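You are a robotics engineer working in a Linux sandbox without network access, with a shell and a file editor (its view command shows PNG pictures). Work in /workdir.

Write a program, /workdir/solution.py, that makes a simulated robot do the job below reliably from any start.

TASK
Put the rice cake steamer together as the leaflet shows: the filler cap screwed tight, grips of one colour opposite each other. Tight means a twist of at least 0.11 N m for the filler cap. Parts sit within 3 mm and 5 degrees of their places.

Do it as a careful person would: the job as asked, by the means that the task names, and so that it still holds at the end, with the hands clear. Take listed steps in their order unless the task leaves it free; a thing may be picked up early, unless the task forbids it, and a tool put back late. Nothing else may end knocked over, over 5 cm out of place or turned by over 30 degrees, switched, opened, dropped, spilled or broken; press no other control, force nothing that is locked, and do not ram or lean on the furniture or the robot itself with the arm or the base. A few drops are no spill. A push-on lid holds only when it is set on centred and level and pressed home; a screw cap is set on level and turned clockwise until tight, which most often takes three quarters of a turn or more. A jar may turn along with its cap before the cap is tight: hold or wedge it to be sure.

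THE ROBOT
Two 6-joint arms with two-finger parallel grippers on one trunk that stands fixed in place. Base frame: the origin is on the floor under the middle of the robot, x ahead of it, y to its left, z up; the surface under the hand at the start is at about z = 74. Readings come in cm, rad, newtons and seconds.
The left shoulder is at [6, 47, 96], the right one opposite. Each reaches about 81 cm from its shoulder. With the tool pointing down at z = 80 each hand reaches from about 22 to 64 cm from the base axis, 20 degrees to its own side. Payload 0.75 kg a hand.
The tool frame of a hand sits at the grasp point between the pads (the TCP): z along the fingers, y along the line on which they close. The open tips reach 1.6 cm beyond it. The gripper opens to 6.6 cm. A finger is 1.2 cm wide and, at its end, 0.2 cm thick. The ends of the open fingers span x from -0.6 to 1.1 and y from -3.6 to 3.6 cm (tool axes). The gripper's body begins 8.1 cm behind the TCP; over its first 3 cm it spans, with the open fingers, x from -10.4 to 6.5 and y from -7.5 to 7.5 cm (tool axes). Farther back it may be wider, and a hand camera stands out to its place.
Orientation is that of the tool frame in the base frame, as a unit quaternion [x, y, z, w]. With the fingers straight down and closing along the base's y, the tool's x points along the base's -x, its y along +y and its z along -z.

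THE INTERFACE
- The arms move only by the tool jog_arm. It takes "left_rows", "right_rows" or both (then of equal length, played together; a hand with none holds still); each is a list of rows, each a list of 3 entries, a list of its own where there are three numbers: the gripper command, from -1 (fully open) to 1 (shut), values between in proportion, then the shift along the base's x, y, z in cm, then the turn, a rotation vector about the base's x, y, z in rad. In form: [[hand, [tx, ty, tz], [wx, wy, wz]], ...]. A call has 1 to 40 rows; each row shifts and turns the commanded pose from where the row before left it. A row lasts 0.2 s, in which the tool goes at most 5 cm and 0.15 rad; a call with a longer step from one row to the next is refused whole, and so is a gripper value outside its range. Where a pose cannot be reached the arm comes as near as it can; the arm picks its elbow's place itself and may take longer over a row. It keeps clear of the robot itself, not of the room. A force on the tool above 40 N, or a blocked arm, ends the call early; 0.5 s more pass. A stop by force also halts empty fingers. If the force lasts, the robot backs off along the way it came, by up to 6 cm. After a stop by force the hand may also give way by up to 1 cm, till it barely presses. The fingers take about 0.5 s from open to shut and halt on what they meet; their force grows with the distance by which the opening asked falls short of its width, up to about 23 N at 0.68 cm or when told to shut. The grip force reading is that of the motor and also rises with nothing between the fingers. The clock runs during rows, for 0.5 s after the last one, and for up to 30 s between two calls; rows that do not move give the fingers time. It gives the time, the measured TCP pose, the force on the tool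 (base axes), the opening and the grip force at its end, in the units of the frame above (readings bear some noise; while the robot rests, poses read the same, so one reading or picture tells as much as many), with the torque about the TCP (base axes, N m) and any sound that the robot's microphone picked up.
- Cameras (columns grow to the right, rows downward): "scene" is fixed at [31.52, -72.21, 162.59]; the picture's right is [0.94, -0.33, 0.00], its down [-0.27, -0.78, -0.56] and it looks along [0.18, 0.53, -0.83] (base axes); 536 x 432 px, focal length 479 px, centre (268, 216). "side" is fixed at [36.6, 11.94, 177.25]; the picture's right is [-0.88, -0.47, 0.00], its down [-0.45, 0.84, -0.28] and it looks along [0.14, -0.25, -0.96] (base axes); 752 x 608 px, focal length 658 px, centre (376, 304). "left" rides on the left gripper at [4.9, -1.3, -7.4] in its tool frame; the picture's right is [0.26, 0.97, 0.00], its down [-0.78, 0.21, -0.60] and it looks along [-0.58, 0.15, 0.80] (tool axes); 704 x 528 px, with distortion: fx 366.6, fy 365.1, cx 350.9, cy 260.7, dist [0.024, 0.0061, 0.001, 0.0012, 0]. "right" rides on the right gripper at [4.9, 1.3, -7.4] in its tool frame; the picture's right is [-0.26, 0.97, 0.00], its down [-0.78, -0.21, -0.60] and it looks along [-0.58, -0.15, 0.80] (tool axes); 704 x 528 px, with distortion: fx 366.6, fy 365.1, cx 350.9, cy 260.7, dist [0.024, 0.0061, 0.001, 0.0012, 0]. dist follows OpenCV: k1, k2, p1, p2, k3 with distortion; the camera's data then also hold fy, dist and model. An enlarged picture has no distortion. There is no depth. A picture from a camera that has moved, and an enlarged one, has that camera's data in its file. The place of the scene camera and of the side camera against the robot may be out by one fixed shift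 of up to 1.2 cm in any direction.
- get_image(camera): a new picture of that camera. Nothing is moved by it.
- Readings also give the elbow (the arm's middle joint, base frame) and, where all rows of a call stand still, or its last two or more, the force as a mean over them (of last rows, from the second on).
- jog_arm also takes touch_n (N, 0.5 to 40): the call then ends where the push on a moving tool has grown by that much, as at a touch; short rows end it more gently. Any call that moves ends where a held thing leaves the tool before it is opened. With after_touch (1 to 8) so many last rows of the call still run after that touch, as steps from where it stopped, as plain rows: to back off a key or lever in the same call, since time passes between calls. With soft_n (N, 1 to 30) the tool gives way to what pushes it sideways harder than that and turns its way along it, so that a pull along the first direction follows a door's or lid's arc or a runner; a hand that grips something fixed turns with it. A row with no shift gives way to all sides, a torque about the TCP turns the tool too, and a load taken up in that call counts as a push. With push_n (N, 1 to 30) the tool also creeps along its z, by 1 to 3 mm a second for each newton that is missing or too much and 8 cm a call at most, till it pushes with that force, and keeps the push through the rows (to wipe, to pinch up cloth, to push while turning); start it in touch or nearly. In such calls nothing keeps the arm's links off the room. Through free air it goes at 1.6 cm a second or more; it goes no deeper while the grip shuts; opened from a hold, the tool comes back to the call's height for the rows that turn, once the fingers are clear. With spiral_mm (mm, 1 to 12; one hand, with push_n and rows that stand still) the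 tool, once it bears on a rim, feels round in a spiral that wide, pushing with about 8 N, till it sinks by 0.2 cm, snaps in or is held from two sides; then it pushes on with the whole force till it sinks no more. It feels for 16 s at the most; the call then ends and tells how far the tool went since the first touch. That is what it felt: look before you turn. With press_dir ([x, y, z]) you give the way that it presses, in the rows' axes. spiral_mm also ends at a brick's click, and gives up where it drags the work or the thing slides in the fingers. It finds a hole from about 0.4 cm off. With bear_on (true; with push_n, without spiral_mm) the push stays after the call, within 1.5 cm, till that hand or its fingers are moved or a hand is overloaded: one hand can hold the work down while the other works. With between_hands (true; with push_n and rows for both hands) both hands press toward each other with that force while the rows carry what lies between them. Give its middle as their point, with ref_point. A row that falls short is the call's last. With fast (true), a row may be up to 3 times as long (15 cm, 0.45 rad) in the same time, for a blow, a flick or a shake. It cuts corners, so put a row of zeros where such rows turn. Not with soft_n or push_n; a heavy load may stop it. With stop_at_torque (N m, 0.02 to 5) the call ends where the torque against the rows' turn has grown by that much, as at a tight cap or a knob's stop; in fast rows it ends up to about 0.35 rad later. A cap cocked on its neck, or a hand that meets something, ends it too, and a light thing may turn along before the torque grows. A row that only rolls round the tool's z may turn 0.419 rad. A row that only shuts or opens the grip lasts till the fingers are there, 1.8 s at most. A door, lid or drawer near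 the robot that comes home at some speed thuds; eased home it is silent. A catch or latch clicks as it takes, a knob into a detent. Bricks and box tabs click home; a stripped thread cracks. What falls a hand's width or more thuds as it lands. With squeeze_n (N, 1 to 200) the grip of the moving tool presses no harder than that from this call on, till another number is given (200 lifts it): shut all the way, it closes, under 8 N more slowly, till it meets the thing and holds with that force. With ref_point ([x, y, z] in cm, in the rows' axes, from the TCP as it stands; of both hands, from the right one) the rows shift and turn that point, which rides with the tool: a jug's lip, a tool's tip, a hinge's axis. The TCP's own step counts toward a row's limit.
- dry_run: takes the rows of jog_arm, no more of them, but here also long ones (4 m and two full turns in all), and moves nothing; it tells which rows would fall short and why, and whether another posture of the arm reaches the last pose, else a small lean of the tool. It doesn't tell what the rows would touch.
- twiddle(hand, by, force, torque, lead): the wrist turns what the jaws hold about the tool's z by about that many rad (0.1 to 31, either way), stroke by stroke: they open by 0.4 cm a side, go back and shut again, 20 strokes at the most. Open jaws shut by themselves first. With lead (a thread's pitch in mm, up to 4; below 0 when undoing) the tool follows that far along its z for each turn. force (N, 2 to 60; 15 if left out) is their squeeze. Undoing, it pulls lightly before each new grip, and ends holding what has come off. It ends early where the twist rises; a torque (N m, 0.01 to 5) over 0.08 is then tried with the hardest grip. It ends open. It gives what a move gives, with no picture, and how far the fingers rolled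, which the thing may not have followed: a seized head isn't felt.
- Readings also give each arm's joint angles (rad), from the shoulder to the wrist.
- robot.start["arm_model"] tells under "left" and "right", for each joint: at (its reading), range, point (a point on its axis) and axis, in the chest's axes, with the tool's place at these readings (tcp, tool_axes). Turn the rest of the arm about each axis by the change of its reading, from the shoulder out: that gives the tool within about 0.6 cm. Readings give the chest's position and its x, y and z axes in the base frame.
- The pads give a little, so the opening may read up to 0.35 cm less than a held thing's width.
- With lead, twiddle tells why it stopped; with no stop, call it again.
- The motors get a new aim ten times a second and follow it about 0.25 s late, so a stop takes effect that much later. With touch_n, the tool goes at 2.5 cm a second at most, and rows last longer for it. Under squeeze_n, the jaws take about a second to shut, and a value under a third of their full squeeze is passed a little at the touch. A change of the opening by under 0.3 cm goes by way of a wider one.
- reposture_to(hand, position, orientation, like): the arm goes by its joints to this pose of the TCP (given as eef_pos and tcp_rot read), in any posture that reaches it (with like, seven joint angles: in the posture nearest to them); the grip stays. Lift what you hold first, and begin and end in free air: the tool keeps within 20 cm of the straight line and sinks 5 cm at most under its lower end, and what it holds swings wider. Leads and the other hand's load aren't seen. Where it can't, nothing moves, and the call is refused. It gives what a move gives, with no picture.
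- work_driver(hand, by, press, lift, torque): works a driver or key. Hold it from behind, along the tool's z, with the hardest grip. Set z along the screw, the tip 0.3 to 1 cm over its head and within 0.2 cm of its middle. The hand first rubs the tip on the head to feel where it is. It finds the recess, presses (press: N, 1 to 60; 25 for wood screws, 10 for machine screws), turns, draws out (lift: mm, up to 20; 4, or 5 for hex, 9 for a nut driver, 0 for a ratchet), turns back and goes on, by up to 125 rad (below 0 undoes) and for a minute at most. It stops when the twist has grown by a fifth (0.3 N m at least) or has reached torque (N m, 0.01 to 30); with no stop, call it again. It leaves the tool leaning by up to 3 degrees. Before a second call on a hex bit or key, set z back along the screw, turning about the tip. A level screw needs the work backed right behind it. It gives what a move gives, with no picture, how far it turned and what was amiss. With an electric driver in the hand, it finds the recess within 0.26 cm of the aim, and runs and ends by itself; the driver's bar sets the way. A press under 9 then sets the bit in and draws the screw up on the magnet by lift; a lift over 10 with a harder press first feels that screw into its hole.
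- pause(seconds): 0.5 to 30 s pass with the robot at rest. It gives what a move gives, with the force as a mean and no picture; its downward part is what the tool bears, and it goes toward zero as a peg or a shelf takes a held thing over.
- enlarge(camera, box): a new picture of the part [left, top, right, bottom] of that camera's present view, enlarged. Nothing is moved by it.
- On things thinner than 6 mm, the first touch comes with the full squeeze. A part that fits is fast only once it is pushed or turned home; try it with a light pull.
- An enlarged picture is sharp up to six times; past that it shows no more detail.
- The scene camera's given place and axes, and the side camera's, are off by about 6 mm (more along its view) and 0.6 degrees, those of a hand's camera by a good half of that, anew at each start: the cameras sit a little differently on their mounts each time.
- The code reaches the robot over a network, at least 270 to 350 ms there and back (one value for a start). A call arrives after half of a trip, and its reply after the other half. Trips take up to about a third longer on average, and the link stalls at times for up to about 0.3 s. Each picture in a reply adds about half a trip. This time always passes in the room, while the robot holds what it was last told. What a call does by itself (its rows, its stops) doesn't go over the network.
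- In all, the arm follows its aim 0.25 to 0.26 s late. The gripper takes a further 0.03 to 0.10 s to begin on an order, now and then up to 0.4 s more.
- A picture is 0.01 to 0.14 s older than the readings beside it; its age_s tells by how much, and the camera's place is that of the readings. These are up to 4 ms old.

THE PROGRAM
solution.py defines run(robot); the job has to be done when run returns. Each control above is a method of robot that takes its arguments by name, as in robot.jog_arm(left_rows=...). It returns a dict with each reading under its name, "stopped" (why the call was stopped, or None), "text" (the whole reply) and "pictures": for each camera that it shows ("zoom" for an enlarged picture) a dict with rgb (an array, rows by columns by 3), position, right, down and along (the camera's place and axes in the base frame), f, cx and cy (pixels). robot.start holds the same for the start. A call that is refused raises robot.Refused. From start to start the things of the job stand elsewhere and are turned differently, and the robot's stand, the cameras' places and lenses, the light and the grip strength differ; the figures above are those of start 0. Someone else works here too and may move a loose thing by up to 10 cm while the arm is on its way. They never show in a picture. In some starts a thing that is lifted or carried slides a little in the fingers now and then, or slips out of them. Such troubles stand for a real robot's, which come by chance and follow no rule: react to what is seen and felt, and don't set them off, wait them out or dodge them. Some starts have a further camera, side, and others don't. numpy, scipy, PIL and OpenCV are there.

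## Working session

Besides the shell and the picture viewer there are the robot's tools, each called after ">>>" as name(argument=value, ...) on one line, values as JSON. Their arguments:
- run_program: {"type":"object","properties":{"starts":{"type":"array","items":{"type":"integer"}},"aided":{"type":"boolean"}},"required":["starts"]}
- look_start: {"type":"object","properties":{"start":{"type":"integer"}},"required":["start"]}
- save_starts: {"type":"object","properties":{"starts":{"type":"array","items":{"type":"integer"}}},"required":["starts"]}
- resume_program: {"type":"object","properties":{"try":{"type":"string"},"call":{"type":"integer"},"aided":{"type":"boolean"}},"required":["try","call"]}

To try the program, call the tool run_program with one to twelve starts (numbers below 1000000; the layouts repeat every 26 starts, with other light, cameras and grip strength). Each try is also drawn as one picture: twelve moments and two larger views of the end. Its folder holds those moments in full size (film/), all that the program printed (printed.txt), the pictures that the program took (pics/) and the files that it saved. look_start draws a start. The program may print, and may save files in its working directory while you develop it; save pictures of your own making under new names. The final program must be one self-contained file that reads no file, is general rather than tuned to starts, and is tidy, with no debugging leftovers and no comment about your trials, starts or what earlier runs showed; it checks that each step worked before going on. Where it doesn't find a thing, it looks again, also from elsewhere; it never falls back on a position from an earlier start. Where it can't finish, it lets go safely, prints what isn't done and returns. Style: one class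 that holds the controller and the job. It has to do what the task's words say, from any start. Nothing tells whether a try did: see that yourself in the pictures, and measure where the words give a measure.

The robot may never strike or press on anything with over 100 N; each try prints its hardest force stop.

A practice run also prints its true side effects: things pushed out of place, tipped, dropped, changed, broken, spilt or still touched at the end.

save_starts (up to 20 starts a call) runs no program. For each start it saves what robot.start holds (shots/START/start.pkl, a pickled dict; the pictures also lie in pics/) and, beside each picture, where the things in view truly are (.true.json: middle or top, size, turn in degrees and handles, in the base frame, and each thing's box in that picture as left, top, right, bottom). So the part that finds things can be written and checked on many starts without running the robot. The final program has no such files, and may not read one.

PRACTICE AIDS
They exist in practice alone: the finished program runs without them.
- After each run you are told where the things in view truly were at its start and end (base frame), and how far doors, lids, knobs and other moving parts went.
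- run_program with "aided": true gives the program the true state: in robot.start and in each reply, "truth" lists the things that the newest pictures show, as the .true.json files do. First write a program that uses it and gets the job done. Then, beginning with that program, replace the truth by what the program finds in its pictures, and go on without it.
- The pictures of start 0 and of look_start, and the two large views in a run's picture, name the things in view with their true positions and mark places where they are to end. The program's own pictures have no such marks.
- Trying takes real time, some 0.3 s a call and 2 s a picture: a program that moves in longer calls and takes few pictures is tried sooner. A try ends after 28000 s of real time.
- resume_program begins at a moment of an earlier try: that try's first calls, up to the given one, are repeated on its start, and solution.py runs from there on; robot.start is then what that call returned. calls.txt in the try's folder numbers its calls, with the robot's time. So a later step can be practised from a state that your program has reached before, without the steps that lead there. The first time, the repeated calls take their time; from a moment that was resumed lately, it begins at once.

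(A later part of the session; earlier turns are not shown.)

>>> run_program(starts=[6,9], aided=true)

```text
start 6: the program ran to its end; ended at 678 s after 341 calls; force stops 1, the hardest at 40 N; side effects: bumbong tube0 on the floor; picture: runs/009_start6/film.png
truly, at the start (base frame, cm): steamer pot middle [57.9, -1.8, 78.2], turned 102.0 degrees; splash guard middle [58.2, -30.2, 75.3], turned 138.0 degrees; steamer lid middle [61.5, 23.1, 76.9], turned 4.0 degrees; rubber seal middle [41.9, 45.4, 74.6], turned -169.0 degrees; bamboo tube middle [36.4, -24.4, 81.2], turned -82.0 degrees; woven grip middle [39.6, 20.2, 76.7], turned 43.0 degrees; rubber seal middle [41.0, 2.1, 74.6], turned -155.0 degrees; bamboo tube middle [37.3, -30.4, 81.2], turned -82.0 degrees; woven grip middle [59.8, 40.3, 76.7], turned -103.0 degrees; rubber seal middle [39.2, -11.9, 74.6], turned 89.0 degrees; bamboo tube middle [38.1, -36.3, 81.2], turned -82.0 degrees; woven grip middle [46.7, 17.6, 76.7], turned -56.0 degrees; rubber seal middle [41.3, -5.5, 74.6], turned -100.0 degrees; bamboo tube middle [39.0, -42.3, 81.2], turned -82.0 degrees; woven grip middle [49.7, 46.2, 76.7], turned -163.0 degrees; filler cap middle [34.3, -4.9, 74.9], turned 6.0 degrees
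truly, at the end (base frame, cm): steamer pot middle [58.2, -33.2, 78.2], turned 99.0 degrees; splash guard middle [58.1, -33.2, 79.9], turned 156.0 degrees; steamer lid middle [58.1, -33.1, 84.4], turned -77.0 degrees; rubber seal middle [45.7, 44.9, 74.6], turned 146.0 degrees; bamboo tube middle [19.4, -53.6, 1.4], turned 82.0 degrees; woven grip middle [42.0, 17.6, 76.7], turned 140.0 degrees; rubber seal middle [53.1, -30.0, 83.5], turned 153.0 degrees; bamboo tube middle [53.2, -30.0, 90.1], turned -99.0 degrees; woven grip middle [59.8, 40.3, 76.7], turned -103.0 degrees; rubber seal middle [63.0, -36.2, 83.5], turned 21.0 degrees; bamboo tube middle [61.1, -28.2, 88.9], turned -97.0 degrees; woven grip middle [46.7, 17.6, 76.7], turned -56.0 degrees; rubber seal middle [55.0, -38.0, 83.5], turned -109.0 degrees; bamboo tube middle [63.0, -36.1, 90.1], turned -80.0 degrees; woven grip middle [49.7, 46.2, 76.7], turned -163.0 degrees; filler cap middle [58.1, -33.1, 85.0], turned 81.0 degrees
 "solution.py", line 557, in job
    s.insert(R,grip,lambda:tubes[k].p,12,3.5,E[k]); s.locate(R,s.lid)
    ~~~~~~~~^^^^^^^^^^^^^^^^^^^^^^^^^^^^^^^^^^^^^^
  File "solution.py", line 523, in insert
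    s.pick(arm,thing,plan); az=plan.final
    ~~~~~~^^^^^^^^^^^^^^^^
  File "solution.py", line 406, in pick
    p, R = self.grasp_pose(thing.kind, thing.p, plan.azimuth, plan.tilt)
                                                ^^^^^^^^^^^^
AttributeError: 'NoneType' object has no attribute 'azimuth'

start 9: the program ran to its end; ended at 901 s after 485 calls; force stops 2, the hardest at 43 N; side effects: none; picture: runs/009_start9/film.png
truly, at the start (base frame, cm): steamer pot middle [60.5, -3.5, 78.2], turned 78.0 degrees; splash guard middle [60.2, -31.5, 75.3], turned 77.0 degrees; steamer lid middle [61.2, 27.4, 76.9], turned -91.0 degrees; rubber seal middle [36.9, 11.9, 74.6], turned 171.0 degrees; bamboo tube middle [43.3, -27.3, 81.2], turned -97.0 degrees; woven grip middle [46.3, 33.8, 76.7], turned -91.0 degrees; rubber seal middle [34.5, 18.8, 74.6], turned -1.0 degrees; bamboo tube middle [42.6, -33.3, 81.2], turned -97.0 degrees; woven grip middle [43.8, 16.9, 76.7], turned 29.0 degrees; rubber seal middle [37.2, -7.2, 74.6], turned -94.0 degrees; bamboo tube middle [41.9, -39.2, 81.2], turned -97.0 degrees; woven grip middle [44.3, 49.1, 76.7], turned 46.0 degrees; rubber seal middle [44.7, 0.7, 74.6], turned -23.0 degrees; bamboo tube middle [41.2, -45.2, 81.2], turned -97.0 degrees; woven grip middle [56.8, 41.9, 76.7], turned -155.0 degrees; filler cap middle [43.2, -14.3, 74.9], turned -24.0 degrees
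truly, at the end (base frame, cm): steamer pot middle [56.1, -33.3, 78.2], turned 74.0 degrees; splash guard middle [56.3, -33.3, 81.7], turned 93.0 degrees; steamer lid middle [55.1, -33.3, 86.4], turned -108.0 degrees; rubber seal middle [48.2, -34.2, 76.3], turned 163.0 degrees; bamboo tube middle [48.3, -34.5, 83.7], turned -108.0 degrees; woven grip middle [54.7, -20.2, 75.9], turned 80.0 degrees; rubber seal middle [38.5, 18.4, 74.6], turned 110.0 degrees; bamboo tube middle [49.5, -27.5, 87.9], turned -23.0 degrees; woven grip middle [55.1, -35.9, 89.1], turned -90.0 degrees; rubber seal middle [43.5, -42.1, 75.8], turned 9.0 degrees; bamboo tube middle [49.0, -31.0, 80.5], turned 164.0 degrees; woven grip middle [51.2, -33.0, 86.7], turned -35.0 degrees; rubber seal middle [56.1, -29.8, 86.4], turned 7.0 degrees; bamboo tube middle [51.8, -38.9, 89.8], turned -90.0 degrees; woven grip middle [54.8, -5.2, 76.7], turned -115.0 degrees; filler cap middle [54.4, -33.2, 86.8], turned -107.0 degrees
```

```bash
cd /workdir; ls runs/009_start6 | head; cut -c1-260 runs/009_start6/log.txt | head -120
```

```text
calls.txt
film
film.png
log.txt
pics
pics.pkl
printed.txt
solution.py
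      move l 14 [ 34.8   50.47 104.  ] miss [-0.   -0.07 -0.45] [4. 6. 0.] lag [ 1.  1. -1. -1.  1.  1.] fr [1. 1. 1. 1. 1. 1.] 
      move r 10 [ 45.35 -34.34  97.  ] miss [ 0.06 -0.02 -0.36] [-9.  5. -2.] lag [-1.  1. -1. -1. -1. -1.] fr [1. 1. 1. 1. 1. 1.] 
      move r 12 [ 49.16 -33.11  95.  ] miss [-0.12  0.08  0.18] [2. 4. 1.] lag [-1.  1. -1.  1.  1. -1.] fr [1. 1. 1. 1. 1. 1.] 
      move r 22 [ 49.16 -33.11  95.  ] miss [-0.07 -0.13 -0.42] [-8.  6.  0.] lag [-0.97  1.    1.   -1.   -1.    1.  ] fr [1. 1. 1. 1. 1. 1.] 
      move r 12 [ 51.06 -32.5   91.  ] miss [0.05 0.13 0.22] [2. 5. 4.] lag [-1. -1.  1.  1. -1. -1.] fr [1. 1. 1. 1. 1. 1.] 
      move r 7 [ 50.11 -32.8   91.  ] miss [ 0.04 -0.04  0.13] [3. 2. 4.] lag [-1.  1. -1.  1.  1. -1.] fr [1. 1. 1. 1. 1. 1.] 
      move r 11 [ 50.11 -32.8   91.  ] miss [-0.02  0.08 -0.02] [-7. -3.  0.] lag [ 1.  1. -1. -1.  1.  1.] fr [1. 1. 1. 1. 1. 1.] 
cal right 6 [-20.02  10.89 -14.57  54.49  23.43 -19.42] [ 0.03 -0.29 -0.32] [-7.36  3.02  0.22] 0.19310818614507616
      move r 10 [ 34.8  -50.47 104.  ] miss [ 0.12  0.03 -0.29] [ 5.  3. -9.] lag [-1. -1. -1.  1.  1. -1.] fr [1. 1. 1. 1. 1. 1.] 
      move l 11 [49.1  28.44 97.  ] miss [ 0.03 -0.12  0.22] [-5. -5. -2.] lag [-1.  1. -1. -1.  1.  1.] fr [1. 1. 1. 1. 1. 1.] 
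      move l 12 [52.77 26.86 95.  ] miss [-0.03  0.32  0.06] [ 3. -1.  3.] lag [ 1.  1. -1.  1.  1. -1.] fr [1. 1. 1. 1. 1. 1.] 
      move l 22 [52.77 26.86 95.  ] miss [ 0.01 -0.25  0.01] [ 7.  2. -5.] lag [-1.  1. -1. -1.  1.  1.] fr [1. 1. 1. 1. 1. 1.] 
      move l 12 [54.61 26.07 91.  ] miss [-0.04  0.17 -0.15] [4. 4. 4.] lag [-1. -1.  1.  1. -1. -1.] fr [1. 1. 1. 1. 1. 1.] 
      move l 7 [53.69 26.46 91.  ] miss [ 0.04 -0.03  0.11] [ 0. -5.  3.] lag [-1.  1. -1.  1.  1. -1.] fr [1. 1. 1. 1. 1. 1.] 
      move l 11 [53.69 26.46 91.  ] miss [ 0.01 -0.07  0.06] [ 2.  1. -5.] lag [ 1.  1. -1. -1.  1.  1.] fr [1. 1. 1. 1. 1. 1.] 
cal left 6 [  4.21  23.   -26.7   -0.71  41.17  38.85] [-0.25  0.18 -0.17] [-0.23  8.85  0.64] 3.148936926918522
      move l 13 [ 34.8   50.47 104.  ] miss [ 0.08 -0.02 -0.18] [2. 2. 6.] lag [ 1. -1. -1.  1.  1. -1.] fr [1. 1. 1. 1. 1. 1.] 
INSERT guard [ 58.2 -30.2  74. ] [57.9 -1.8 78.5] namespace(cost=np.float64(4.350330350119487), tilt=np.float64(0.6283185307179586), azimuth=np.float64(0.31142618224886137), final=np.float64(0.716601766214013)) error (0, 0, 0)
      move r 14 [ 57.75 -30.34  83.22] miss [-0.19 -0.02  0.38] [-7. -2. 10.] lag [ 1.  1. -1. -1. -1. -1.] fr [1. 1. 1. 1. 1. 1.] 
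   locate guard [ 58.2 -30.2  74. ] [0. 0. 0.] 0
      move r 4 [ 57.75 -30.34  79.22] miss [ 0.13 -0.07 -0.04] [  5.  -2. -15.] lag [-0.97  1.   -1.    1.   -1.    1.  ] fr [1.   1.   1.   1.   1.   0.91] 
      move r 5 [ 57.75 -30.34  76.37] miss [ 0.08 -0.13 -0.02] [ 1. -2. -0.] lag [ 0.53  1.   -1.    1.   -1.   -1.  ] fr [1.   1.   1.   1.   1.   0.83] 
      move r 1 [ 57.75 -30.34  76.37] miss [0.05 0.09 0.02] [2. 0. 9.] lag [ 1.   -1.   -0.68 -1.    1.    1.  ] fr [1.   1.   1.   1.   0.91 0.83] 
70 picked right guard est [ 58.2 -30.2  74. ] true [ 58.2 -30.1  74. ] (0, 138.0) open 1.68 F [0.7, -0.5, -0.6] None []
      move r 8 [ 57.8  -30.29  81.46] miss [-0.06  0.08 -0.05] [-5.  2. -1.] lag [ 1.   -1.   -0.89 -1.    1.    1.  ] fr [1.   1.   1.   1.   0.91 0.83] 
73 hold right guard est [ 58.13 -30.14  78.95] true [ 58.1 -30.2  78.9] (0, 138.0) open 1.68 F [-0.4, -0.8, -5.3] None []
      move r 15 [58.99 -0.69 88.91] miss [-0.03 -0.2  -0.09] [-1.  0. -7.] lag [ 1.  1. -1. -1.  1.  1.] fr [1.   1.   1.   1.   0.91 0.83] 
78 hold right guard est [59.37 -0.69 86.41] true [59.4 -0.8 86.6] (0, 160.0) open 1.68 F [-13.1, -13.1, -1.1] None []
      move r 4 [57.45 -1.9  86.82] miss [ 0.1   0.16 -0.02] [1. 7. 5.] lag [ 1. -1.  1.  1. -1. -1.] fr [1.   1.   1.   1.   0.91 0.83] 
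80 hold right guard est [57.98 -1.63 84.48] true [57.9 -1.7 84.5] (1, 161.0) open 1.68 F [14.0, 12.7, -2.0] None []
      move r 4 [57.54 -1.83 85.8 ] miss [-0.03 -0.13 -0.04] [ 1. -3.  2.] lag [ 1.  1.  1. -1. -1.  1.] fr [1.   1.   1.   1.09 0.91 0.9 ] 
      move r 2 [57.54 -1.83 85.2 ] miss [0.13 0.08 0.28] [ 2. -7.  4.] lag [ 1.    1.   -1.   -1.   -0.95  1.  ] fr [1.   1.   0.91 1.09 0.91 0.9 ] 
      move r 1 [57.54 -1.83 85.2 ] miss [-0.03 -0.   -0.08] [ -1.   1. -10.] lag [-0.15  0.94  1.   -1.   -1.    1.  ] fr [1.   1.   0.91 1.09 0.91 0.9 ] 
85 hover right guard est [57.87 -1.81 82.82] true [57.9 -1.8 82.8] (0, 160.0) open 1.68 F [2.3, 2.5, 0.9] None []
   goal [57.9 -1.8 82.5]
      move r 8 [57.54 -1.83 83.8 ] miss [-0.    0.08  0.69] [13.  4. -1.] lag [-1.  1.  1.  1. -1. -1.] fr [1.   1.   0.91 1.09 0.91 0.9 ] 
87 entered right guard est [57.89 -1.7  82.19] true [57.9 -1.6 82.2] (2, 161.0) open 1.68 F [-9.1, -7.9, 6.3] None []
      move r 6 [57.54 -1.83 82.15] miss [0.23 0.09 0.58] [16. -4. -5.] lag [ 1.  1.  1. -1. -1.  1.] fr [1.   1.   0.91 1.09 0.91 0.9 ] 
90 down right guard est [58.14 -1.68 80.43] true [58.1 -1.6 80.4] (1, 159.0) open 1.68 F [1.1, -0.3, 0.6] None []
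92 released right guard est [57.9 -1.8 78.5] true [58.1 -1.6 78.6] (0, 160.0) open 3.48 F [-1.1, -0.4, 2.2] None []
      move r 8 [57.58 -1.68 88.77] miss [-0.26  0.16 -0.03] [4. 9. 7.] lag [ 0.55 -1.   -1.   -1.    1.    1.  ] fr [1.   0.99 0.94 1.09 0.83 0.9 ] 
   locate guard [58.1 -1.6 78.6] [0.2 0.2 0.1] 0
drag 20.0
      move r 4 [57.48 -9.42 86.8 ] miss [ 0.2  -0.09  0.33] [ -1. -10.  -2.] lag [-1.  1. -1. -1.  1.  1.] fr [1.   0.99 0.94 1.09 0.83 0.9 ] 
   locate pot [58.1  -1.6  73.95] [ 0.2   0.2  -0.05] 0
      move r 7 [57.48 -9.42 81.8 ] miss [-0.06  0.19  0.45] [ 7. -7.  9.] lag [ 0.21  1.    1.    1.   -1.   -1.  ] fr [1.   0.99 0.86 0.99 0.75 0.82] 
      move r 34 [ 57.48 -41.66  81.8 ] miss [0.24 0.71 0.64] [  7. -20.   1.] lag [-1. -1.  1. -1. -1.  1.] fr [1.   0.99 0.86 0.99 0.75 0.82] 
108 dragged right pot est [58.1 -1.6 74. ] true [ 58.   -32.9   73.95] (0, 101.0) open 0.0 F [9.7, 5.8, 4.9] None []
      move r 2 [ 57.48 -39.66  81.8 ] miss [-0.27 -0.1  -0.77] [-5. 12. -5.] lag [ 1.  1. -1. -1.  1.  1.] fr [0.96 0.9  0.94 0.99 0.82 0.82] 
      move r 8 [ 57.21 -39.76  87.04] miss [-0.02  0.12 -0.33] [1. 7. 2.] lag [ 0.41 -1.   -1.    1.    1.   -1.  ] fr [0.96 0.96 0.94 0.9  0.82 0.75] 
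   locate pot [ 58.   -32.9   73.95] [ 0.    0.1  -0.05] 0
   locate guard [ 57.9 -32.9  78.6] [ -0.2 -31.3   0. ] 0
carry lid [61.5 23.1 74. ] [53.  0. 74.] namespace(cost=np.float64(2.9005512989161426), tilt=np.float64(0.4886921905584123), azimuth=np.float64(-0.6684950101735445), final=np.float64(-0.7855045576943125))
      move r 12 [ 34.8  -50.47 104.  ] miss [0.31 0.09 0.13] [ 0. -8. -2.] lag [-1. -1. -1.  1.  1. -1.] fr [0.96 0.96 0.94 0.9  0.82 0.75] 
      move l 15 [61.09 23.42 86.47] miss [-0.18 -0.08  0.1 ] [-2. -5. -7.] lag [-1.  1. -1. -1. -1.  1.] fr [1. 1. 1. 1. 1. 1.] 
   locate lid [61.5 23.1 74. ] [0. 0. 0.] 0
      move l 4 [61.09 23.42 82.47] miss [-0.02  0.13 -0.02] [ 1.  7. -3.] lag [ 1.  1.  1. -1. -1.  1.] fr [0.91 1.   1.09 1.   1.   1.  ] 
      move l 7 [61.09 23.42 77.82] miss [-0.23  0.06 -0.23] [3. 5. 0.] lag [-0.53  1.    1.   -1.   -1.    1.  ] fr [0.91 1.   1.09 1.   1.   1.  ] 
      move l 1 [61.09 23.42 77.82] miss [ 0.42 -0.14  0.35] [ -5. -10.   2.] lag [ 0.86  0.87 -1.   -1.    0.61  1.  ] fr [0.91 1.   0.99 1.   1.   1.  ] 
      move l 2 [61.09 23.42 77.82] miss [-0.17  0.23 -0.19] [ 2. -1.  2.] lag [ 0.14 -1.    1.   -0.2  -1.    1.  ] fr [0.91 1.   0.9  1.   1.   1.  ] 
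129 picked left lid est [61.5 23.1 74. ] true [61.6 23.2 74. ] (0, 3.0) open 2.34 F [4.4, -2.8, -0.7] None []
      move l 8 [60.9  23.64 82.66] miss [-0.14  0.05 -0.63] [ 4. 14.  2.] lag [ 0.18 -1.   -1.    1.    1.   -1.  ] fr [0.91 1.   0.82 1.   0.91 0.91] 
132 hold left lid est [61.31 23.17 78.36] true [61.4 23.3 78.3] (0, 4.0) open 2.34 F [0.9, 0.7, -8.6] None []
      move l 16 [52.36  0.49 80.72] miss [ 0.06 -0.21  0.27] [-1. -3.  3.] lag [-1.  1.  1.  1. -1. -1.] fr [0.91 1.   0.82 1.   0.91 0.91] 
136 hold left lid est [53.08 -0.21 77.27] true [53.1  0.  77.4] (1, -3.0) open 2.34 F [0.9, -0.4, 1.1] None []
      move l 4 [52.33  0.27 78.39] miss [-0.15  0.01 -0.03] [-4.  2. -6.] lag [-1.  1.  1. -1. -1.  1.] fr [0.91 1.   0.82 0.91 0.91 0.83] 
      move l 4 [52.33  0.27 77.49] miss [ 0.05 -0.    0.11] [3. 0. 2.] lag [-1.  1. -1.  1. -1. -1.] fr [0.91 1.   0.82 0.91 0.91 0.83] 
      move l 9 [52.58  0.25 85.29] miss [ 0.16 -0.04  0.47] [-5. -9. -2.] lag [-1. -1. -1. -1.  1.  1.] fr [0.91 0.96 0.82 0.91 0.99 0.75] 
   locate lid [53.1 -0.1 74. ] [ 0.05 -0.11  0.  ] 0
INSERT lid [53.1 -0.1 74. ] [ 58.  -32.9  81.5] namespace(cost=np.float64(2.585081623696188), tilt=np.float64(0.4886921905584123), azimuth=np.float64(0.7833766745029542), final=np.float64(0.2648355503181148)) error (0, 0, 0)
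      move l 20 [ 34.8   50.47 104.  ] miss [ 0.07 -0.18 -0.13] [ 4.  2. -0.] lag [ 1. -1. -1. -1.  1.  1.] fr [0.91 0.96 0.82 0.91 0.99 0.75] 
      move r 20 [52.73 -0.46 86.47] miss [-0.18 -0.26  0.13] [-3.  1.  2.] lag [ 1.    1.   -1.   -0.73  1.   -1.  ] fr [0.96 0.96 0.94 0.9  0.82 0.75] 
   locate lid [53.1 -0.1 74. ] [0. 0. 0.] 0
      move r 4 [52.73 -0.46 82.47] miss [0.01 0.06 0.1 ] [-3. -4. -3.] lag [-0.13  1.    1.   -1.   -1.    1.  ] fr [0.96 0.96 1.02 0.9  0.9  0.68] 
      move r 7 [52.73 -0.46 77.82] miss [-0.14  0.17 -0.18] [-2.  6.  4.] lag [-1.  1.  1.  1. -1. -1.] fr [0.96 0.96 1.02 0.82 0.9  0.62] 
      move r 1 [52.73 -0.46 77.82] miss [ 0.09  0.07 -0.08] [ 3.  4. -2.] lag [-0.4 -1.   1.  -1.  -1.   1. ] fr [0.96 0.96 1.02 0.82 0.9  0.62] 
162 picked right lid est [53.1 -0.1 74. ] true [53.3 -0.2 74. ] (0, -4.0) open 2.34 F [11.4, 12.6, 0.3] None []
      move r 8 [52.84 -0.45 82.81] miss [-0.07 -0.3  -0.58] [-12.   3.  -1.] lag [-0.05 -1.   -1.   -1.    1.    0.12] fr [0.96 0.96 1.11 0.82 0.98 0.62] 
165 hold right lid est [53.02 -0.44 78.41] true [53.2 -0.6 78.4] (1, -4.0) open 2.34 F [1.5, 0.9, -7.5] None []
      move r 16 [ 59.45 -32.32  90.33] miss [-0.24  0.14 -0.09] [ 8.  0. -3.] lag [-1. -1.  1.  1. -1.  1.] fr [0.96 0.96 1.11 0.82 0.98 0.62] 
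170 hold right lid est [ 59.69 -32.2   86.41] true [ 59.7 -32.2  86.1] (0, -33.0) open 2.34 F [11.0, 4.4, -3.3] None []
      move r 4 [ 57.51 -32.84  88.63] miss [-0.04  0.05  0.08] [-3.  0.  3.] lag [-1.   -1.    1.   -1.   -1.   -0.67] fr [0.96 0.96 1.11 0.75 0.98 0.62] 
172 hold right lid est [ 57.96 -32.86  84.58] true [ 58.  -32.9  84.6] (0, -33.0) open 2.34 F [10.4, 3.4, -4.7] None []
      move r 4 [ 57.46 -32.81  87.62] miss [ 0.07 -0.12  0.29] [-1. -8. -4.] lag [-0.48  1.    1.    1.   -1.    1.  ] fr [0.96 1.01 1.11 0.75 0.98 0.62] 
      move r 4 [ 57.46 -32.81  87.02] miss [-0.09  0.13 -0.05] [-1.  6.  6.] lag [ 0.18  1.    1.    1.   -1.   -1.  ] fr [0.96 1.01 1.11 0.75 0.98 0.56] 
      move r 1 [ 57.46 -32.81  87.02] miss [0.19 0.07 0.09] [ -1. -10.  -1.] lag [-1. -1.  1. -1. -1.  1.] fr [0.96 1.01 1.11 0.68 0.98 0.51] 
      move r 1 [ 57.46 -32.81  87.02] miss [-0.03  0.05  0.01] [4. 5. 2.] lag [-0.47 -1.    1.    1.    1.   -1.  ] fr [0.96 1.01 1.11 0.62 0.89 0.5 ] 
178 hover right lid est [ 57.95 -32.83  82.91] true [ 57.9 -32.8  82.9] (0, -33.0) open 2.34 F [8.1, 3.5, -5.1] None []
   goal [ 58.  -32.9  82.5]
      move r 9 [ 57.46 -32.81  85.62] miss [ 0.01 -0.1   0.04] [-5.  2. -0.] lag [ 1.  1.  1. -1. -1.  1.] fr [0.96 1.01 1.11 0.62 0.89 0.5 ] 
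181 entered right lid est [ 58.   -33.02  81.54] true [ 57.9 -32.9  81.6] (0, -33.0) open 2.34 F [1.4, 0.9, 2.5] None []
183 released right lid est [ 58.  -32.9  81.5] true [ 57.9 -33.   81.5] (0, -34.0) open 4.05 F [2.8, 0.7, 2.5] None []
      move r 7 [ 57.49 -32.86  90.63] miss [0.16 0.06 0.34] [ 0. -3. -1.] lag [ 0.68 -1.   -1.    1.    1.   -1.  ] fr [0.96 1.   1.01 0.62 0.81 0.5 ] 
   locate lid [ 57.9 -33.   81.5] [-0.1 -0.1  0. ] 0
INSERT cap [34.3 -4.9 74. ] [ 57.9 -33.   84.1] namespace(cost=np.float64(0.9853218877806655), tilt=np.float64(0.0), azimuth=np.float64(0.9791301350887305), final=np.float64(1.0489249790006796)) error (0, 0, 0)
      move r 20 [34.3 -4.9 82.5] miss [-0.    0.03  0.23] [ 7. -7.  0.] lag [ 1.  1.  1.  1. -1. -1.] fr [0.96 1.   1.01 0.62 0.81 0.5 ] 
   locate cap [34.3  -4.9  73.95] [ 0.    0.   -0.05] 0
      move r 4 [34.3 -4.9 78.5] miss [ 0.1  -0.07 -0.2 ] [-4.  2. -4.] lag [-0.01  1.    1.    1.   -1.   -1.  ] fr [0.96 1.   1.01 0.62 0.81 0.5 ] 
      move r 4 [34.3  -4.9  75.95] miss [ 0.15 -0.04  0.13] [-2. -2. -2.] lag [ 1.  1.  1.  1. -1. -1.] fr [0.96 1.   1.01 0.62 0.81 0.5 ] 
      move r 1 [34.3  -4.9  75.95] miss [-0.11 -0.09 -0.13] [1. 6. 4.] lag [ 1.  1.  1.  1. -1. -1.] fr [0.96 1.   1.01 0.62 0.81 0.5 ] 
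198 picked right cap est [34.3 -4.9 74. ] true [34.4  -5.   74.05] (0, 6.0) open 3.36 F [0.5, 0.5, 3.6] None []
      move r 8 [34.15 -5.02 80.77] miss [0.   0.04 0.06] [ 4. -3.  0.] lag [ 0.85 -1.   -1.    1.    1.   -1.  ] fr [0.96 0.98 1.09 0.62 0.88 0.5 ] 
201 hold right cap est [34.31 -4.86 79.06] true [34.4  -5.   79.05] (0, 6.0) open 3.36 F [-1.2, -2.1, -4.6] None []
      move r 20 [ 58.65 -31.26  90.38] miss [-0.06  0.01 -0.12] [-8.  1. -4.] lag [-1.  1.  1. -1. -1. -1.] fr [0.96 0.98 1.09 0.62 0.88 0.5 ] 
207 hold right cap est [ 58.84 -31.28  88.48] true [ 58.9  -31.1   88.25] (1, 9.0) open 3.36 F [-11.5, -3.1, -1.8] None []
      move r 4 [ 57.69 -33.07  88.71] miss [ 0.14 -0.01  0.14] [-1. -4. -2.] lag [-1. -1.  1.  1. -1. -1.] fr [0.96 0.99 1.09 0.67 0.88 0.5 ] 
209 hold right cap est [ 58.05 -33.02  86.74] true [ 58.1  -33.    86.85] (0, 9.0) open 3.36 F [13.5, 5.2, 0.2] None []
      move r 5 [ 57.64 -33.09  87.6 ] miss [-0.06 -0.08 -0.  ] [ 5. -0. -4.] lag [ 0.24  1.    1.    1.   -1.   -0.71] fr [0.96 0.99 1.09 0.67 0.88 0.5 ] 
      move r 2 [ 57.64 -33.09  87.  ] miss [-0.03 -0.13 -0.03] [-1.  3.  3.] lag [ 1.    1.    0.94 -1.   -1.    1.  ] fr [0.96 0.99 1.09 0.65 0.88 0.5 ] 
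      move r 1 [ 57.64 -33.09  87.  ] miss [-0.05 -0.04 -0.15] [-1.  3.  5.] lag [ 1.    0.94  0.77 -0.96 -0.88  1.  ] fr [0.96 0.99 1.09 0.65 0.88 0.5 ] 
214 hover right cap est [ 57.84 -33.04  84.85] true [ 57.9  -33.    84.85] (0, 10.0) open 3.36 F [-0.7, -0.3, 2.4] None []
   goal [ 57.9 -33.   84.6]
      move r 6 [ 57.64 -33.09  85.95] miss [0.09 0.09 0.29] [-1. -3.  4.] lag [ 1.    1.    1.   -0.96 -1.    1.  ] fr [0.96 0.99 1.09 0.65 0.88 0.5 ] 
216 entered right cap est [ 57.99 -32.91  84.24] true [ 58.   -32.9   84.25] (0, 10.0) open 3.36 F [2.3, -1.0, 7.9] None []
time_s: 290.6
left_eef_pos: [34.86, 50.26, 104.48]
left_tcp_rot: [-0.078, 0.997, 0.004, 0.029]
left_contact_force: [1.0, 0.4, -0.8]
left_mean force: [0.29, 0.05, 0.04]
left_torque: [-0.02, 0.03, 0.03]
```

View /workdir/runs/009_start6/film.png

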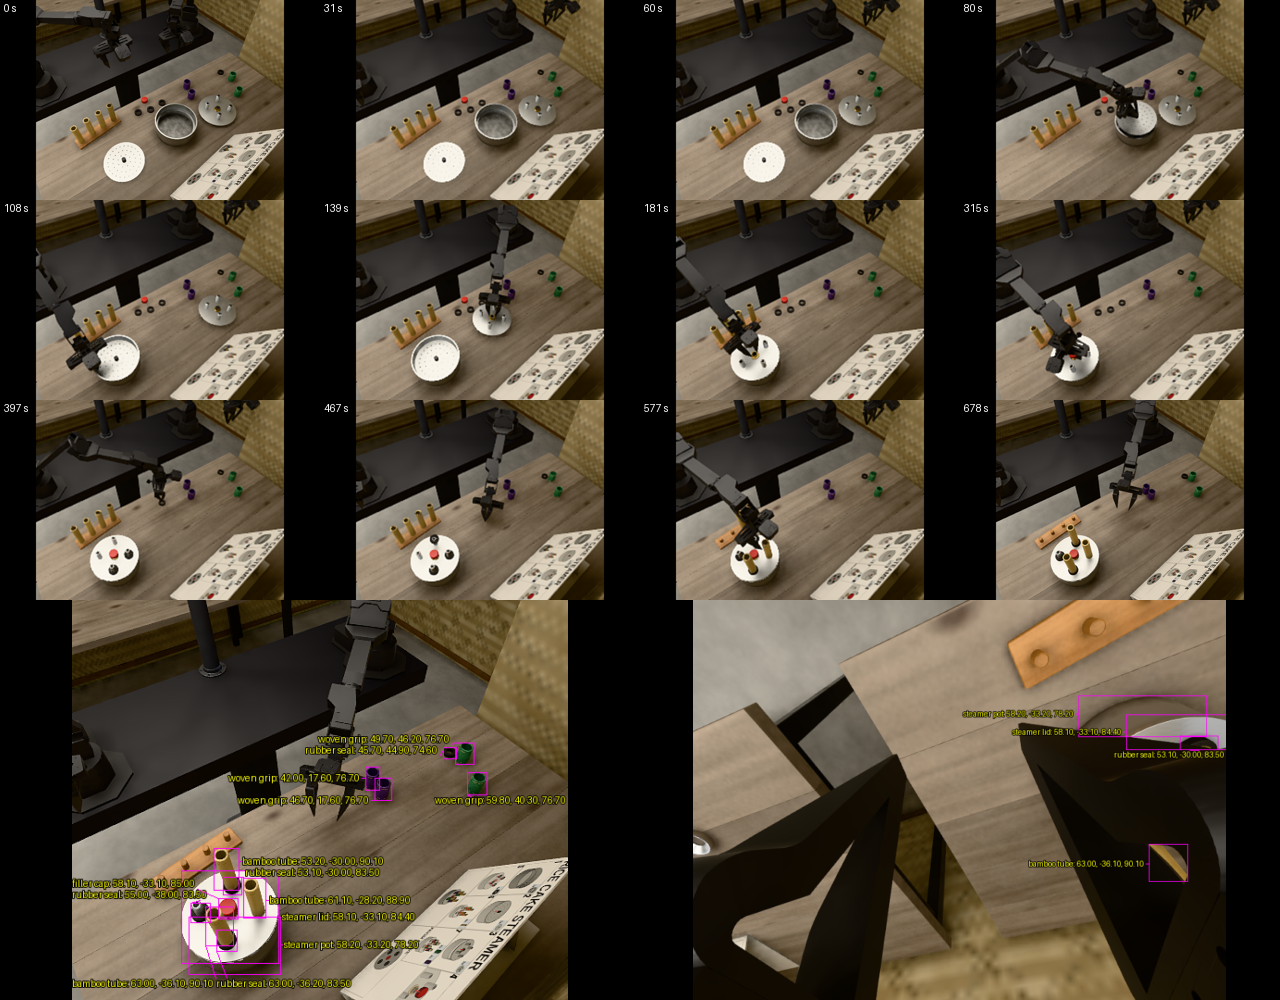

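```bash
cd /workdir; grep -v "move [lr]" runs/009_start6/log.txt | grep -v "^left_\|^chest\|elbow\|joint\|tcp_rot\| hold " | sed -n '34,200p' | sed 's/np.float64//g' | cut -c1-330
```

```text
216 entered right cap est [ 57.99 -32.91  84.24] true [ 58.   -32.9   84.25] (0, 10.0) open 3.36 F [2.3, -1.0, 7.9] None []
time_s: 290.6
right_eef_pos: [58.18, -33.27, 84.92]
right_contact_force: [14.3, 4.6, 2.0]
right_mean force: [14.18, 3.59, 2.11]
right_torque: [-0.05, 0.31, -0.05]
right_opening: 6.57
right_gripper_force: 0.0
fingers rolled: 4.328
strokes: 6
291 twiddled right cap est [ 57.75 -33.49  82.74] true [ 57.7  -32.8   84.05] (0, 120.0) open 6.57 F [14.3, 4.6, 2.0] None []
time_s: 314.8
right_eef_pos: [57.99, -33.12, 84.66]
right_contact_force: [-2.4, -1.2, -1.3]
right_mean force: [-2.77, -0.77, -0.55]
right_torque: [0.09, -0.11, -0.03]
right_opening: 5.13
right_gripper_force: 0.1
fingers rolled: 0.611
strokes: 3
stopped: the twist at the wrist rose to the torque asked for
315 twiddled right cap est [ 57.77 -33.48  82.47] true [ 57.9  -33.3   84.05] (0, 83.0) open 5.13 F [-2.4, -1.2, -1.3] the twist at the wrist rose to the torque asked for []
316 released right cap est [ 57.9 -33.   84.1] true [ 57.9  -33.3   84.05] (0, 83.0) open 5.13 F [-2.0, -0.4, 0.2] None []
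   locate cap [ 57.9  -33.3   84.05] [ 0.   -0.3  -0.05] 0
   locate lid [ 57.9 -33.3  81.5] [ 0.  -0.3  0. ] 0
INSERT seal [ 39.2 -11.9  74. ] [ 62.92 -36.2   82.83] namespace(cost=(4.142836734033518), tilt=(0.17453292519943295), azimuth=(0.8133598297200878), final=(-0.3360651002075235)) error (0, 0, 0)
   locate seal [ 39.2 -11.9  74. ] [0. 0. 0.] 0
331 picked right seal est [ 39.2 -11.9  74. ] true [ 39.3 -12.   74. ] (0, 90.0) open 3.57 F [-2.3, -2.3, 3.0] None []
345 hover right seal est [ 62.94 -36.28  87.7 ] true [ 62.9 -36.3  87.7] (1, 24.0) open 3.57 F [11.5, 3.7, -1.3] None []
   goal [ 62.92 -36.2   87.3 ]
348 entered right seal est [ 63.   -36.14  86.62] true [ 63.  -36.1  86.6] (1, 24.0) open 3.57 F [3.1, 0.7, 3.8] None []
351 down right seal est [ 63.   -36.11  83.14] true [ 63.  -36.1  83.1] (1, 24.0) open 3.57 F [3.3, 1.0, 2.7] None []
353 released right seal est [ 62.92 -36.2   82.83] true [ 63.  -36.1  82.9] (0, 24.0) open 5.49 F [2.6, 1.2, 2.8] None []
   locate seal [ 63.  -36.1  82.9] [0.08 0.1  0.07] 0
   locate lid [ 57.9 -33.3  81.5] [0. 0. 0.] 0
INSERT seal [41.3 -5.5 74. ] [ 60.71 -28.23  82.83] namespace(cost=(3.9522611765225992), tilt=(0.17453292519943295), azimuth=(0.8660924620760133), final=(0.5923888443725078)) error (0.1, 0, 0)
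   locate seal [41.3 -5.5 74. ] [0. 0. 0.] 0
367 picked right seal est [41.3 -5.5 74. ] true [41.4 -5.6 74. ] (1, -100.0) open 3.69 F [-2.8, -4.5, 3.7] None []
381 hover right seal est [ 60.88 -28.23  87.6 ] true [ 60.9 -28.2  87.6] (1, -115.0) open 3.66 F [3.6, 0.7, 1.9] None []
   goal [ 60.81 -28.23  87.3 ]
384 entered right seal est [ 60.73 -28.22  86.13] true [ 60.8 -28.1  86.1] (1, -116.0) open 3.66 F [0.9, 1.0, 2.2] None []
387 down right seal est [ 60.75 -28.21  82.86] true [ 60.8 -28.1  82.9] (1, -115.0) open 3.66 F [-0.3, 0.0, 6.9] None []
388 released right seal est [ 60.71 -28.23  82.83] true [ 60.8 -28.1  82.9] (0, -113.0) open 5.46 F [2.4, 1.2, 3.4] None []
   locate seal [ 60.8 -28.1  82.9] [0.09 0.13 0.07] 0
   locate lid [ 57.9 -33.2  81.5] [0.  0.1 0. ] 0
INSERT seal [41.   2.1 74. ] [ 52.83 -30.39  82.83] namespace(cost=(4.106282508871065), tilt=(0.17453292519943295), azimuth=(0.9516458474071104), final=(0.07916702459640812)) error (0, 0.2, 0)
   locate seal [41.   2.1 74. ] [0. 0. 0.] 0
402 picked right seal est [41.   2.1 74. ] true [41.1  2.  74. ] (0, -155.0) open 3.66 F [-1.4, -2.0, 7.8] None []
415 hover right seal est [ 52.84 -30.15  87.58] true [ 52.9 -30.2  87.5] (1, 155.0) open 3.66 F [-0.4, -0.3, 2.5] None []
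   goal [ 52.83 -30.19  87.3 ]
417 entered right seal est [ 53.15 -30.26  87.03] true [ 53.1 -30.3  87. ] (8, 155.0) open 3.66 F [1.0, 0.5, 10.2] None []
421 down right seal est [ 53.81 -30.2   86.11] true [ 53.4 -30.2  86.5] (27, 154.0) open 3.69 F [-9.3, -5.5, 31.5] None []
423 released right seal est [ 52.83 -30.39  82.83] true [ 53.4 -30.2  86.6] (25, 155.0) open 5.49 F [2.8, -0.3, 3.2] None []
   locate seal [ 53.4 -30.2  86.6] [0.57 0.19 3.77] 25
   locate lid [ 58.2 -33.1  81.5] [0.3 0.1 0. ] 0
carry seal [41.9 45.4 74. ] [52. -4. 74.] namespace(cost=(1.8214073321627038), tilt=(0.6283185307179586), azimuth=(-0.04455116457405108), final=(-0.8370071044605805))
   locate seal [41.9 45.4 74. ] [0. 0. 0.] 0
439 picked left seal est [41.9 45.4 74. ] true [45.7 44.9 74. ] (0, 146.0) open 0.0 F [1.3, -1.0, 2.3] None []
   locate seal [ 61.1 -28.   82.9] [  9.07 -24.07   8.9 ] 0
INSERT seal [ 61.1 -28.   82.9] [ 55.3  -38.12  82.83] namespace(cost=(8.05800442334557), tilt=(0.17453292519943295), azimuth=(0.5939147959554213), final=(0.7017870736487476)) error (-0.3, 0, 0)
   locate seal [ 61.1 -28.   82.9] [0. 0. 0.] 0
487 picked right seal est [ 61.1 -28.   82.9] true [ 61.1 -28.1  82.9] (0, -115.0) open 3.69 F [7.5, 1.4, 11.6] None []
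498 hover right seal est [ 55.08 -38.14  87.75] true [ 55.  -38.1  87.8] (0, -109.0) open 3.69 F [1.7, 0.4, 3.0] None []
   goal [ 55.   -38.12  87.3 ]
501 entered right seal est [ 54.99 -38.1   86.41] true [ 54.9 -38.1  86.5] (1, -109.0) open 3.69 F [4.3, -0.4, 3.9] None []
504 down right seal est [ 54.98 -38.11  82.83] true [ 54.9 -38.1  82.9] (0, -109.0) open 3.69 F [1.5, -0.8, 10.0] None []
506 released right seal est [ 55.3  -38.12  82.83] true [ 54.9 -38.1  82.9] (0, -109.0) open 5.49 F [0.4, 0.8, 6.1] None []
   locate seal [ 54.9 -38.1  82.9] [-0.4   0.02  0.07] 0
   locate lid [ 58.  -33.1  81.5] [-0.2  0.   0. ] 0
INSERT tube [ 39.  -42.3  75.2] [ 62.92 -36.17  84.03] namespace(cost=(1.3563552810939137), tilt=(0.3490658503988659), azimuth=(0.1415150998631577), final=(0.18799630756369345)) error (0, 0, 0)
   locate tube [ 39.  -42.3  75.2] [0. 0. 0.] 0
519 picked right tube est [ 39.  -42.3  75.2] true [ 39.  -42.4  75.2] (1, -82.0) open 2.7 F [-0.8, -1.7, 7.3] None []
534 hover right tube est [ 62.67 -36.19  87.41] true [ 62.8 -36.2  87.4] (1, -79.0) open 2.7 F [2.3, 0.3, 3.5] None []
   goal [ 62.92 -36.17  87.3 ]
536 entered right tube est [ 63.14 -36.2   86.2 ] true [ 63.1 -36.2  86.2] (1, -79.0) open 2.7 F [3.5, 0.5, 3.1] None []
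539 down right tube est [ 63.29 -36.15  84.11] true [ 63.1 -36.2  84.1] (2, -80.0) open 2.7 F [4.9, 0.2, 8.3] None []
541 released right tube est [ 62.92 -36.17  84.03] true [ 63.  -36.2  84.1] (0, -80.0) open 4.5 F [-3.6, 0.0, -0.4] None []
   locate tube [ 63.  -36.2  84.1] [ 0.08 -0.03  0.07] 0
   locate lid [ 58.1 -33.1  81.5] [0.1 0.  0. ] 0
INSERT tube [ 38.1 -36.3  75.2] [ 61.17 -28.18  84.03] namespace(cost=(1.408955789814631), tilt=(0.3490658503988659), azimuth=(0.5836434263499551), final=(0.32876313669639234)) error (0.1, 0, 0)
   locate tube [ 38.1 -36.3  75.2] [0. 0. 0.] 0
554 picked right tube est [ 38.1 -36.3  75.2] true [ 38.2 -36.4  75.2] (1, -82.0) open 2.67 F [1.2, 0.1, 8.3] None []
570 hover right tube est [ 61.34 -28.2   87.69] true [ 61.3 -28.2  87.6] (1, -97.0) open 2.67 F [14.1, 5.9, 3.4] None []
   goal [ 61.27 -28.18  87.3 ]
572 entered right tube est [ 61.21 -28.3   86.26] true [ 61.2 -28.3  86.2] (1, -97.0) open 2.67 F [3.0, 0.2, 3.4] None []
575 down right tube est [ 61.16 -28.3   83.95] true [ 61.2 -28.2  83.9] (1, -96.0) open 2.67 F [2.7, -0.4, 2.6] None []
577 released right tube est [ 61.17 -28.18  84.03] true [ 61.1 -28.2  82.9] (0, -96.0) open 4.47 F [2.8, 0.8, 3.5] None []
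   locate tube [ 61.1 -28.2  82.9] [-0.07 -0.02 -1.13] 0
   locate lid [ 58.1 -33.1  81.5] [0. 0. 0.] 0
INSERT tube [ 37.3 -30.4  75.2] [ 53.18 -30.03  84.03] namespace(cost=(0.7798171369189066), tilt=(0.0), azimuth=(0.7495645727499025), final=(0.34540273582494885)) error (0, 0.2, 0)
   locate tube [ 37.3 -30.4  75.2] [0. 0. 0.] 0
590 picked right tube est [ 37.3 -30.4  75.2] true [ 37.4 -30.5  75.2] (1, -83.0) open 2.61 F [0.2, -0.2, 7.0] None []
604 hover right tube est [ 53.22 -29.88  87.7 ] true [ 53.2 -29.9  87.7] (1, -104.0) open 2.61 F [7.6, 4.1, -0.2] None []
   goal [ 53.18 -29.83  87.3 ]
607 entered right tube est [ 53.78 -29.63  87.31] true [ 53.5 -29.8  87.3] (1, -104.0) open 2.61 F [8.9, 4.1, 17.9] None []
610 down right tube est [ 53.53 -29.77  84.46] true [ 53.5 -29.9  84.7] (4, -100.0) open 2.37 F [4.2, 2.0, 11.5] None []
612 released right tube est [ 53.18 -30.03  84.03] true [ 53.2 -30.   84.1] (0, -99.0) open 4.47 F [-4.2, -1.8, 0.1] None []
   locate tube [ 53.2 -30.   84.1] [0.02 0.03 0.07] 0
   locate lid [ 58.1 -33.1  81.5] [0. 0. 0.] 0
INSERT tube [ 36.4 -24.4  75.2] [ 55.03 -38.02  84.03] namespace(cost=(0.70127732057916), tilt=(0.0), azimuth=(0.6394348025192491), final=(0.18122046190439484)) error (-0.3, 0, 0)
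   locate tube [ 36.4 -24.4  75.2] [0. 0. 0.] 0
625 picked right tube est [ 36.4 -24.4  75.2] true [ 36.5 -24.6  75.2] (2, -82.0) open 2.7 F [1.1, 0.0, 6.9] None []
637 hover right tube est [ 54.73 -38.    87.71] true [ 54.7 -38.   87.7] (1, -108.0) open 2.7 F [14.3, 3.2, 2.4] None []
   goal [ 54.73 -38.02  87.3 ]
640 entered right tube est [ 55.15 -37.77  87.19] true [ 54.8 -37.9  87.3] (2, -108.0) open 2.7 F [9.0, 3.3, 19.4] None []
643 down right tube est [ 55.52 -37.68  85.56] true [ 54.8 -37.9  87.3] (2, -107.0) open 2.7 F [-1.9, 0.2, 17.5] None []
645 released right tube est [ 55.03 -38.02  84.03] true [ 63.  -36.1  84.1] (0, -80.0) open 4.5 F [1.7, 0.1, 3.3] None ['heard: thud']
   locate tube [ 63.  -36.1  84.1] [7.97 1.92 0.07] 0
   locate lid [ 58.1 -33.1  81.5] [0. 0. 0.] 0
carry grip [39.6 20.2 74. ] [50. -4. 74.] namespace(cost=(1.8027614824169147), tilt=(0.6283185307179586), azimuth=(-0.6734325657213608), final=(-0.8590618738689381))
   locate grip [39.6  20.2  73.95] [ 0.    0.   -0.05] 0
662 picked left grip est [39.6 20.2 74. ] true [42.   17.6  73.95] (0, 140.0) open 0.0 F [2.7, -3.1, -4.5] None []
   locate grip [46.7  17.6  73.95] [-3.29 21.9  -0.05] 0
INSERT grip [46.7 17.6 74. ] [ 63.  -36.2  84.1] None error (0, 0, 0)
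Traceback (most recent call last):
  File "solution.py", line 561, in run
    try: d.job()
         ~~~~~^^
  File "solution.py", line 557, in job
    s.insert(R,grip,lambda:tubes[k].p,12,3.5,E[k]); s.locate(R,s.lid)
    ~~~~~~~~^^^^^^^^^^^^^^^^^^^^^^^^^^^^^^^^^^^^^^
  File "solution.py", line 523, in insert
    s.pick(arm,thing,plan); az=plan.final
    ~~~~~~^^^^^^^^^^^^^^^^
  File "solution.py", line 406, in pick
    p, R = self.grasp_pose(thing.kind, thing.p, plan.azimuth, plan.tilt)
                                                ^^^^^^^^^^^^
AttributeError: 'NoneType' object has no attribute 'azimuth'
```

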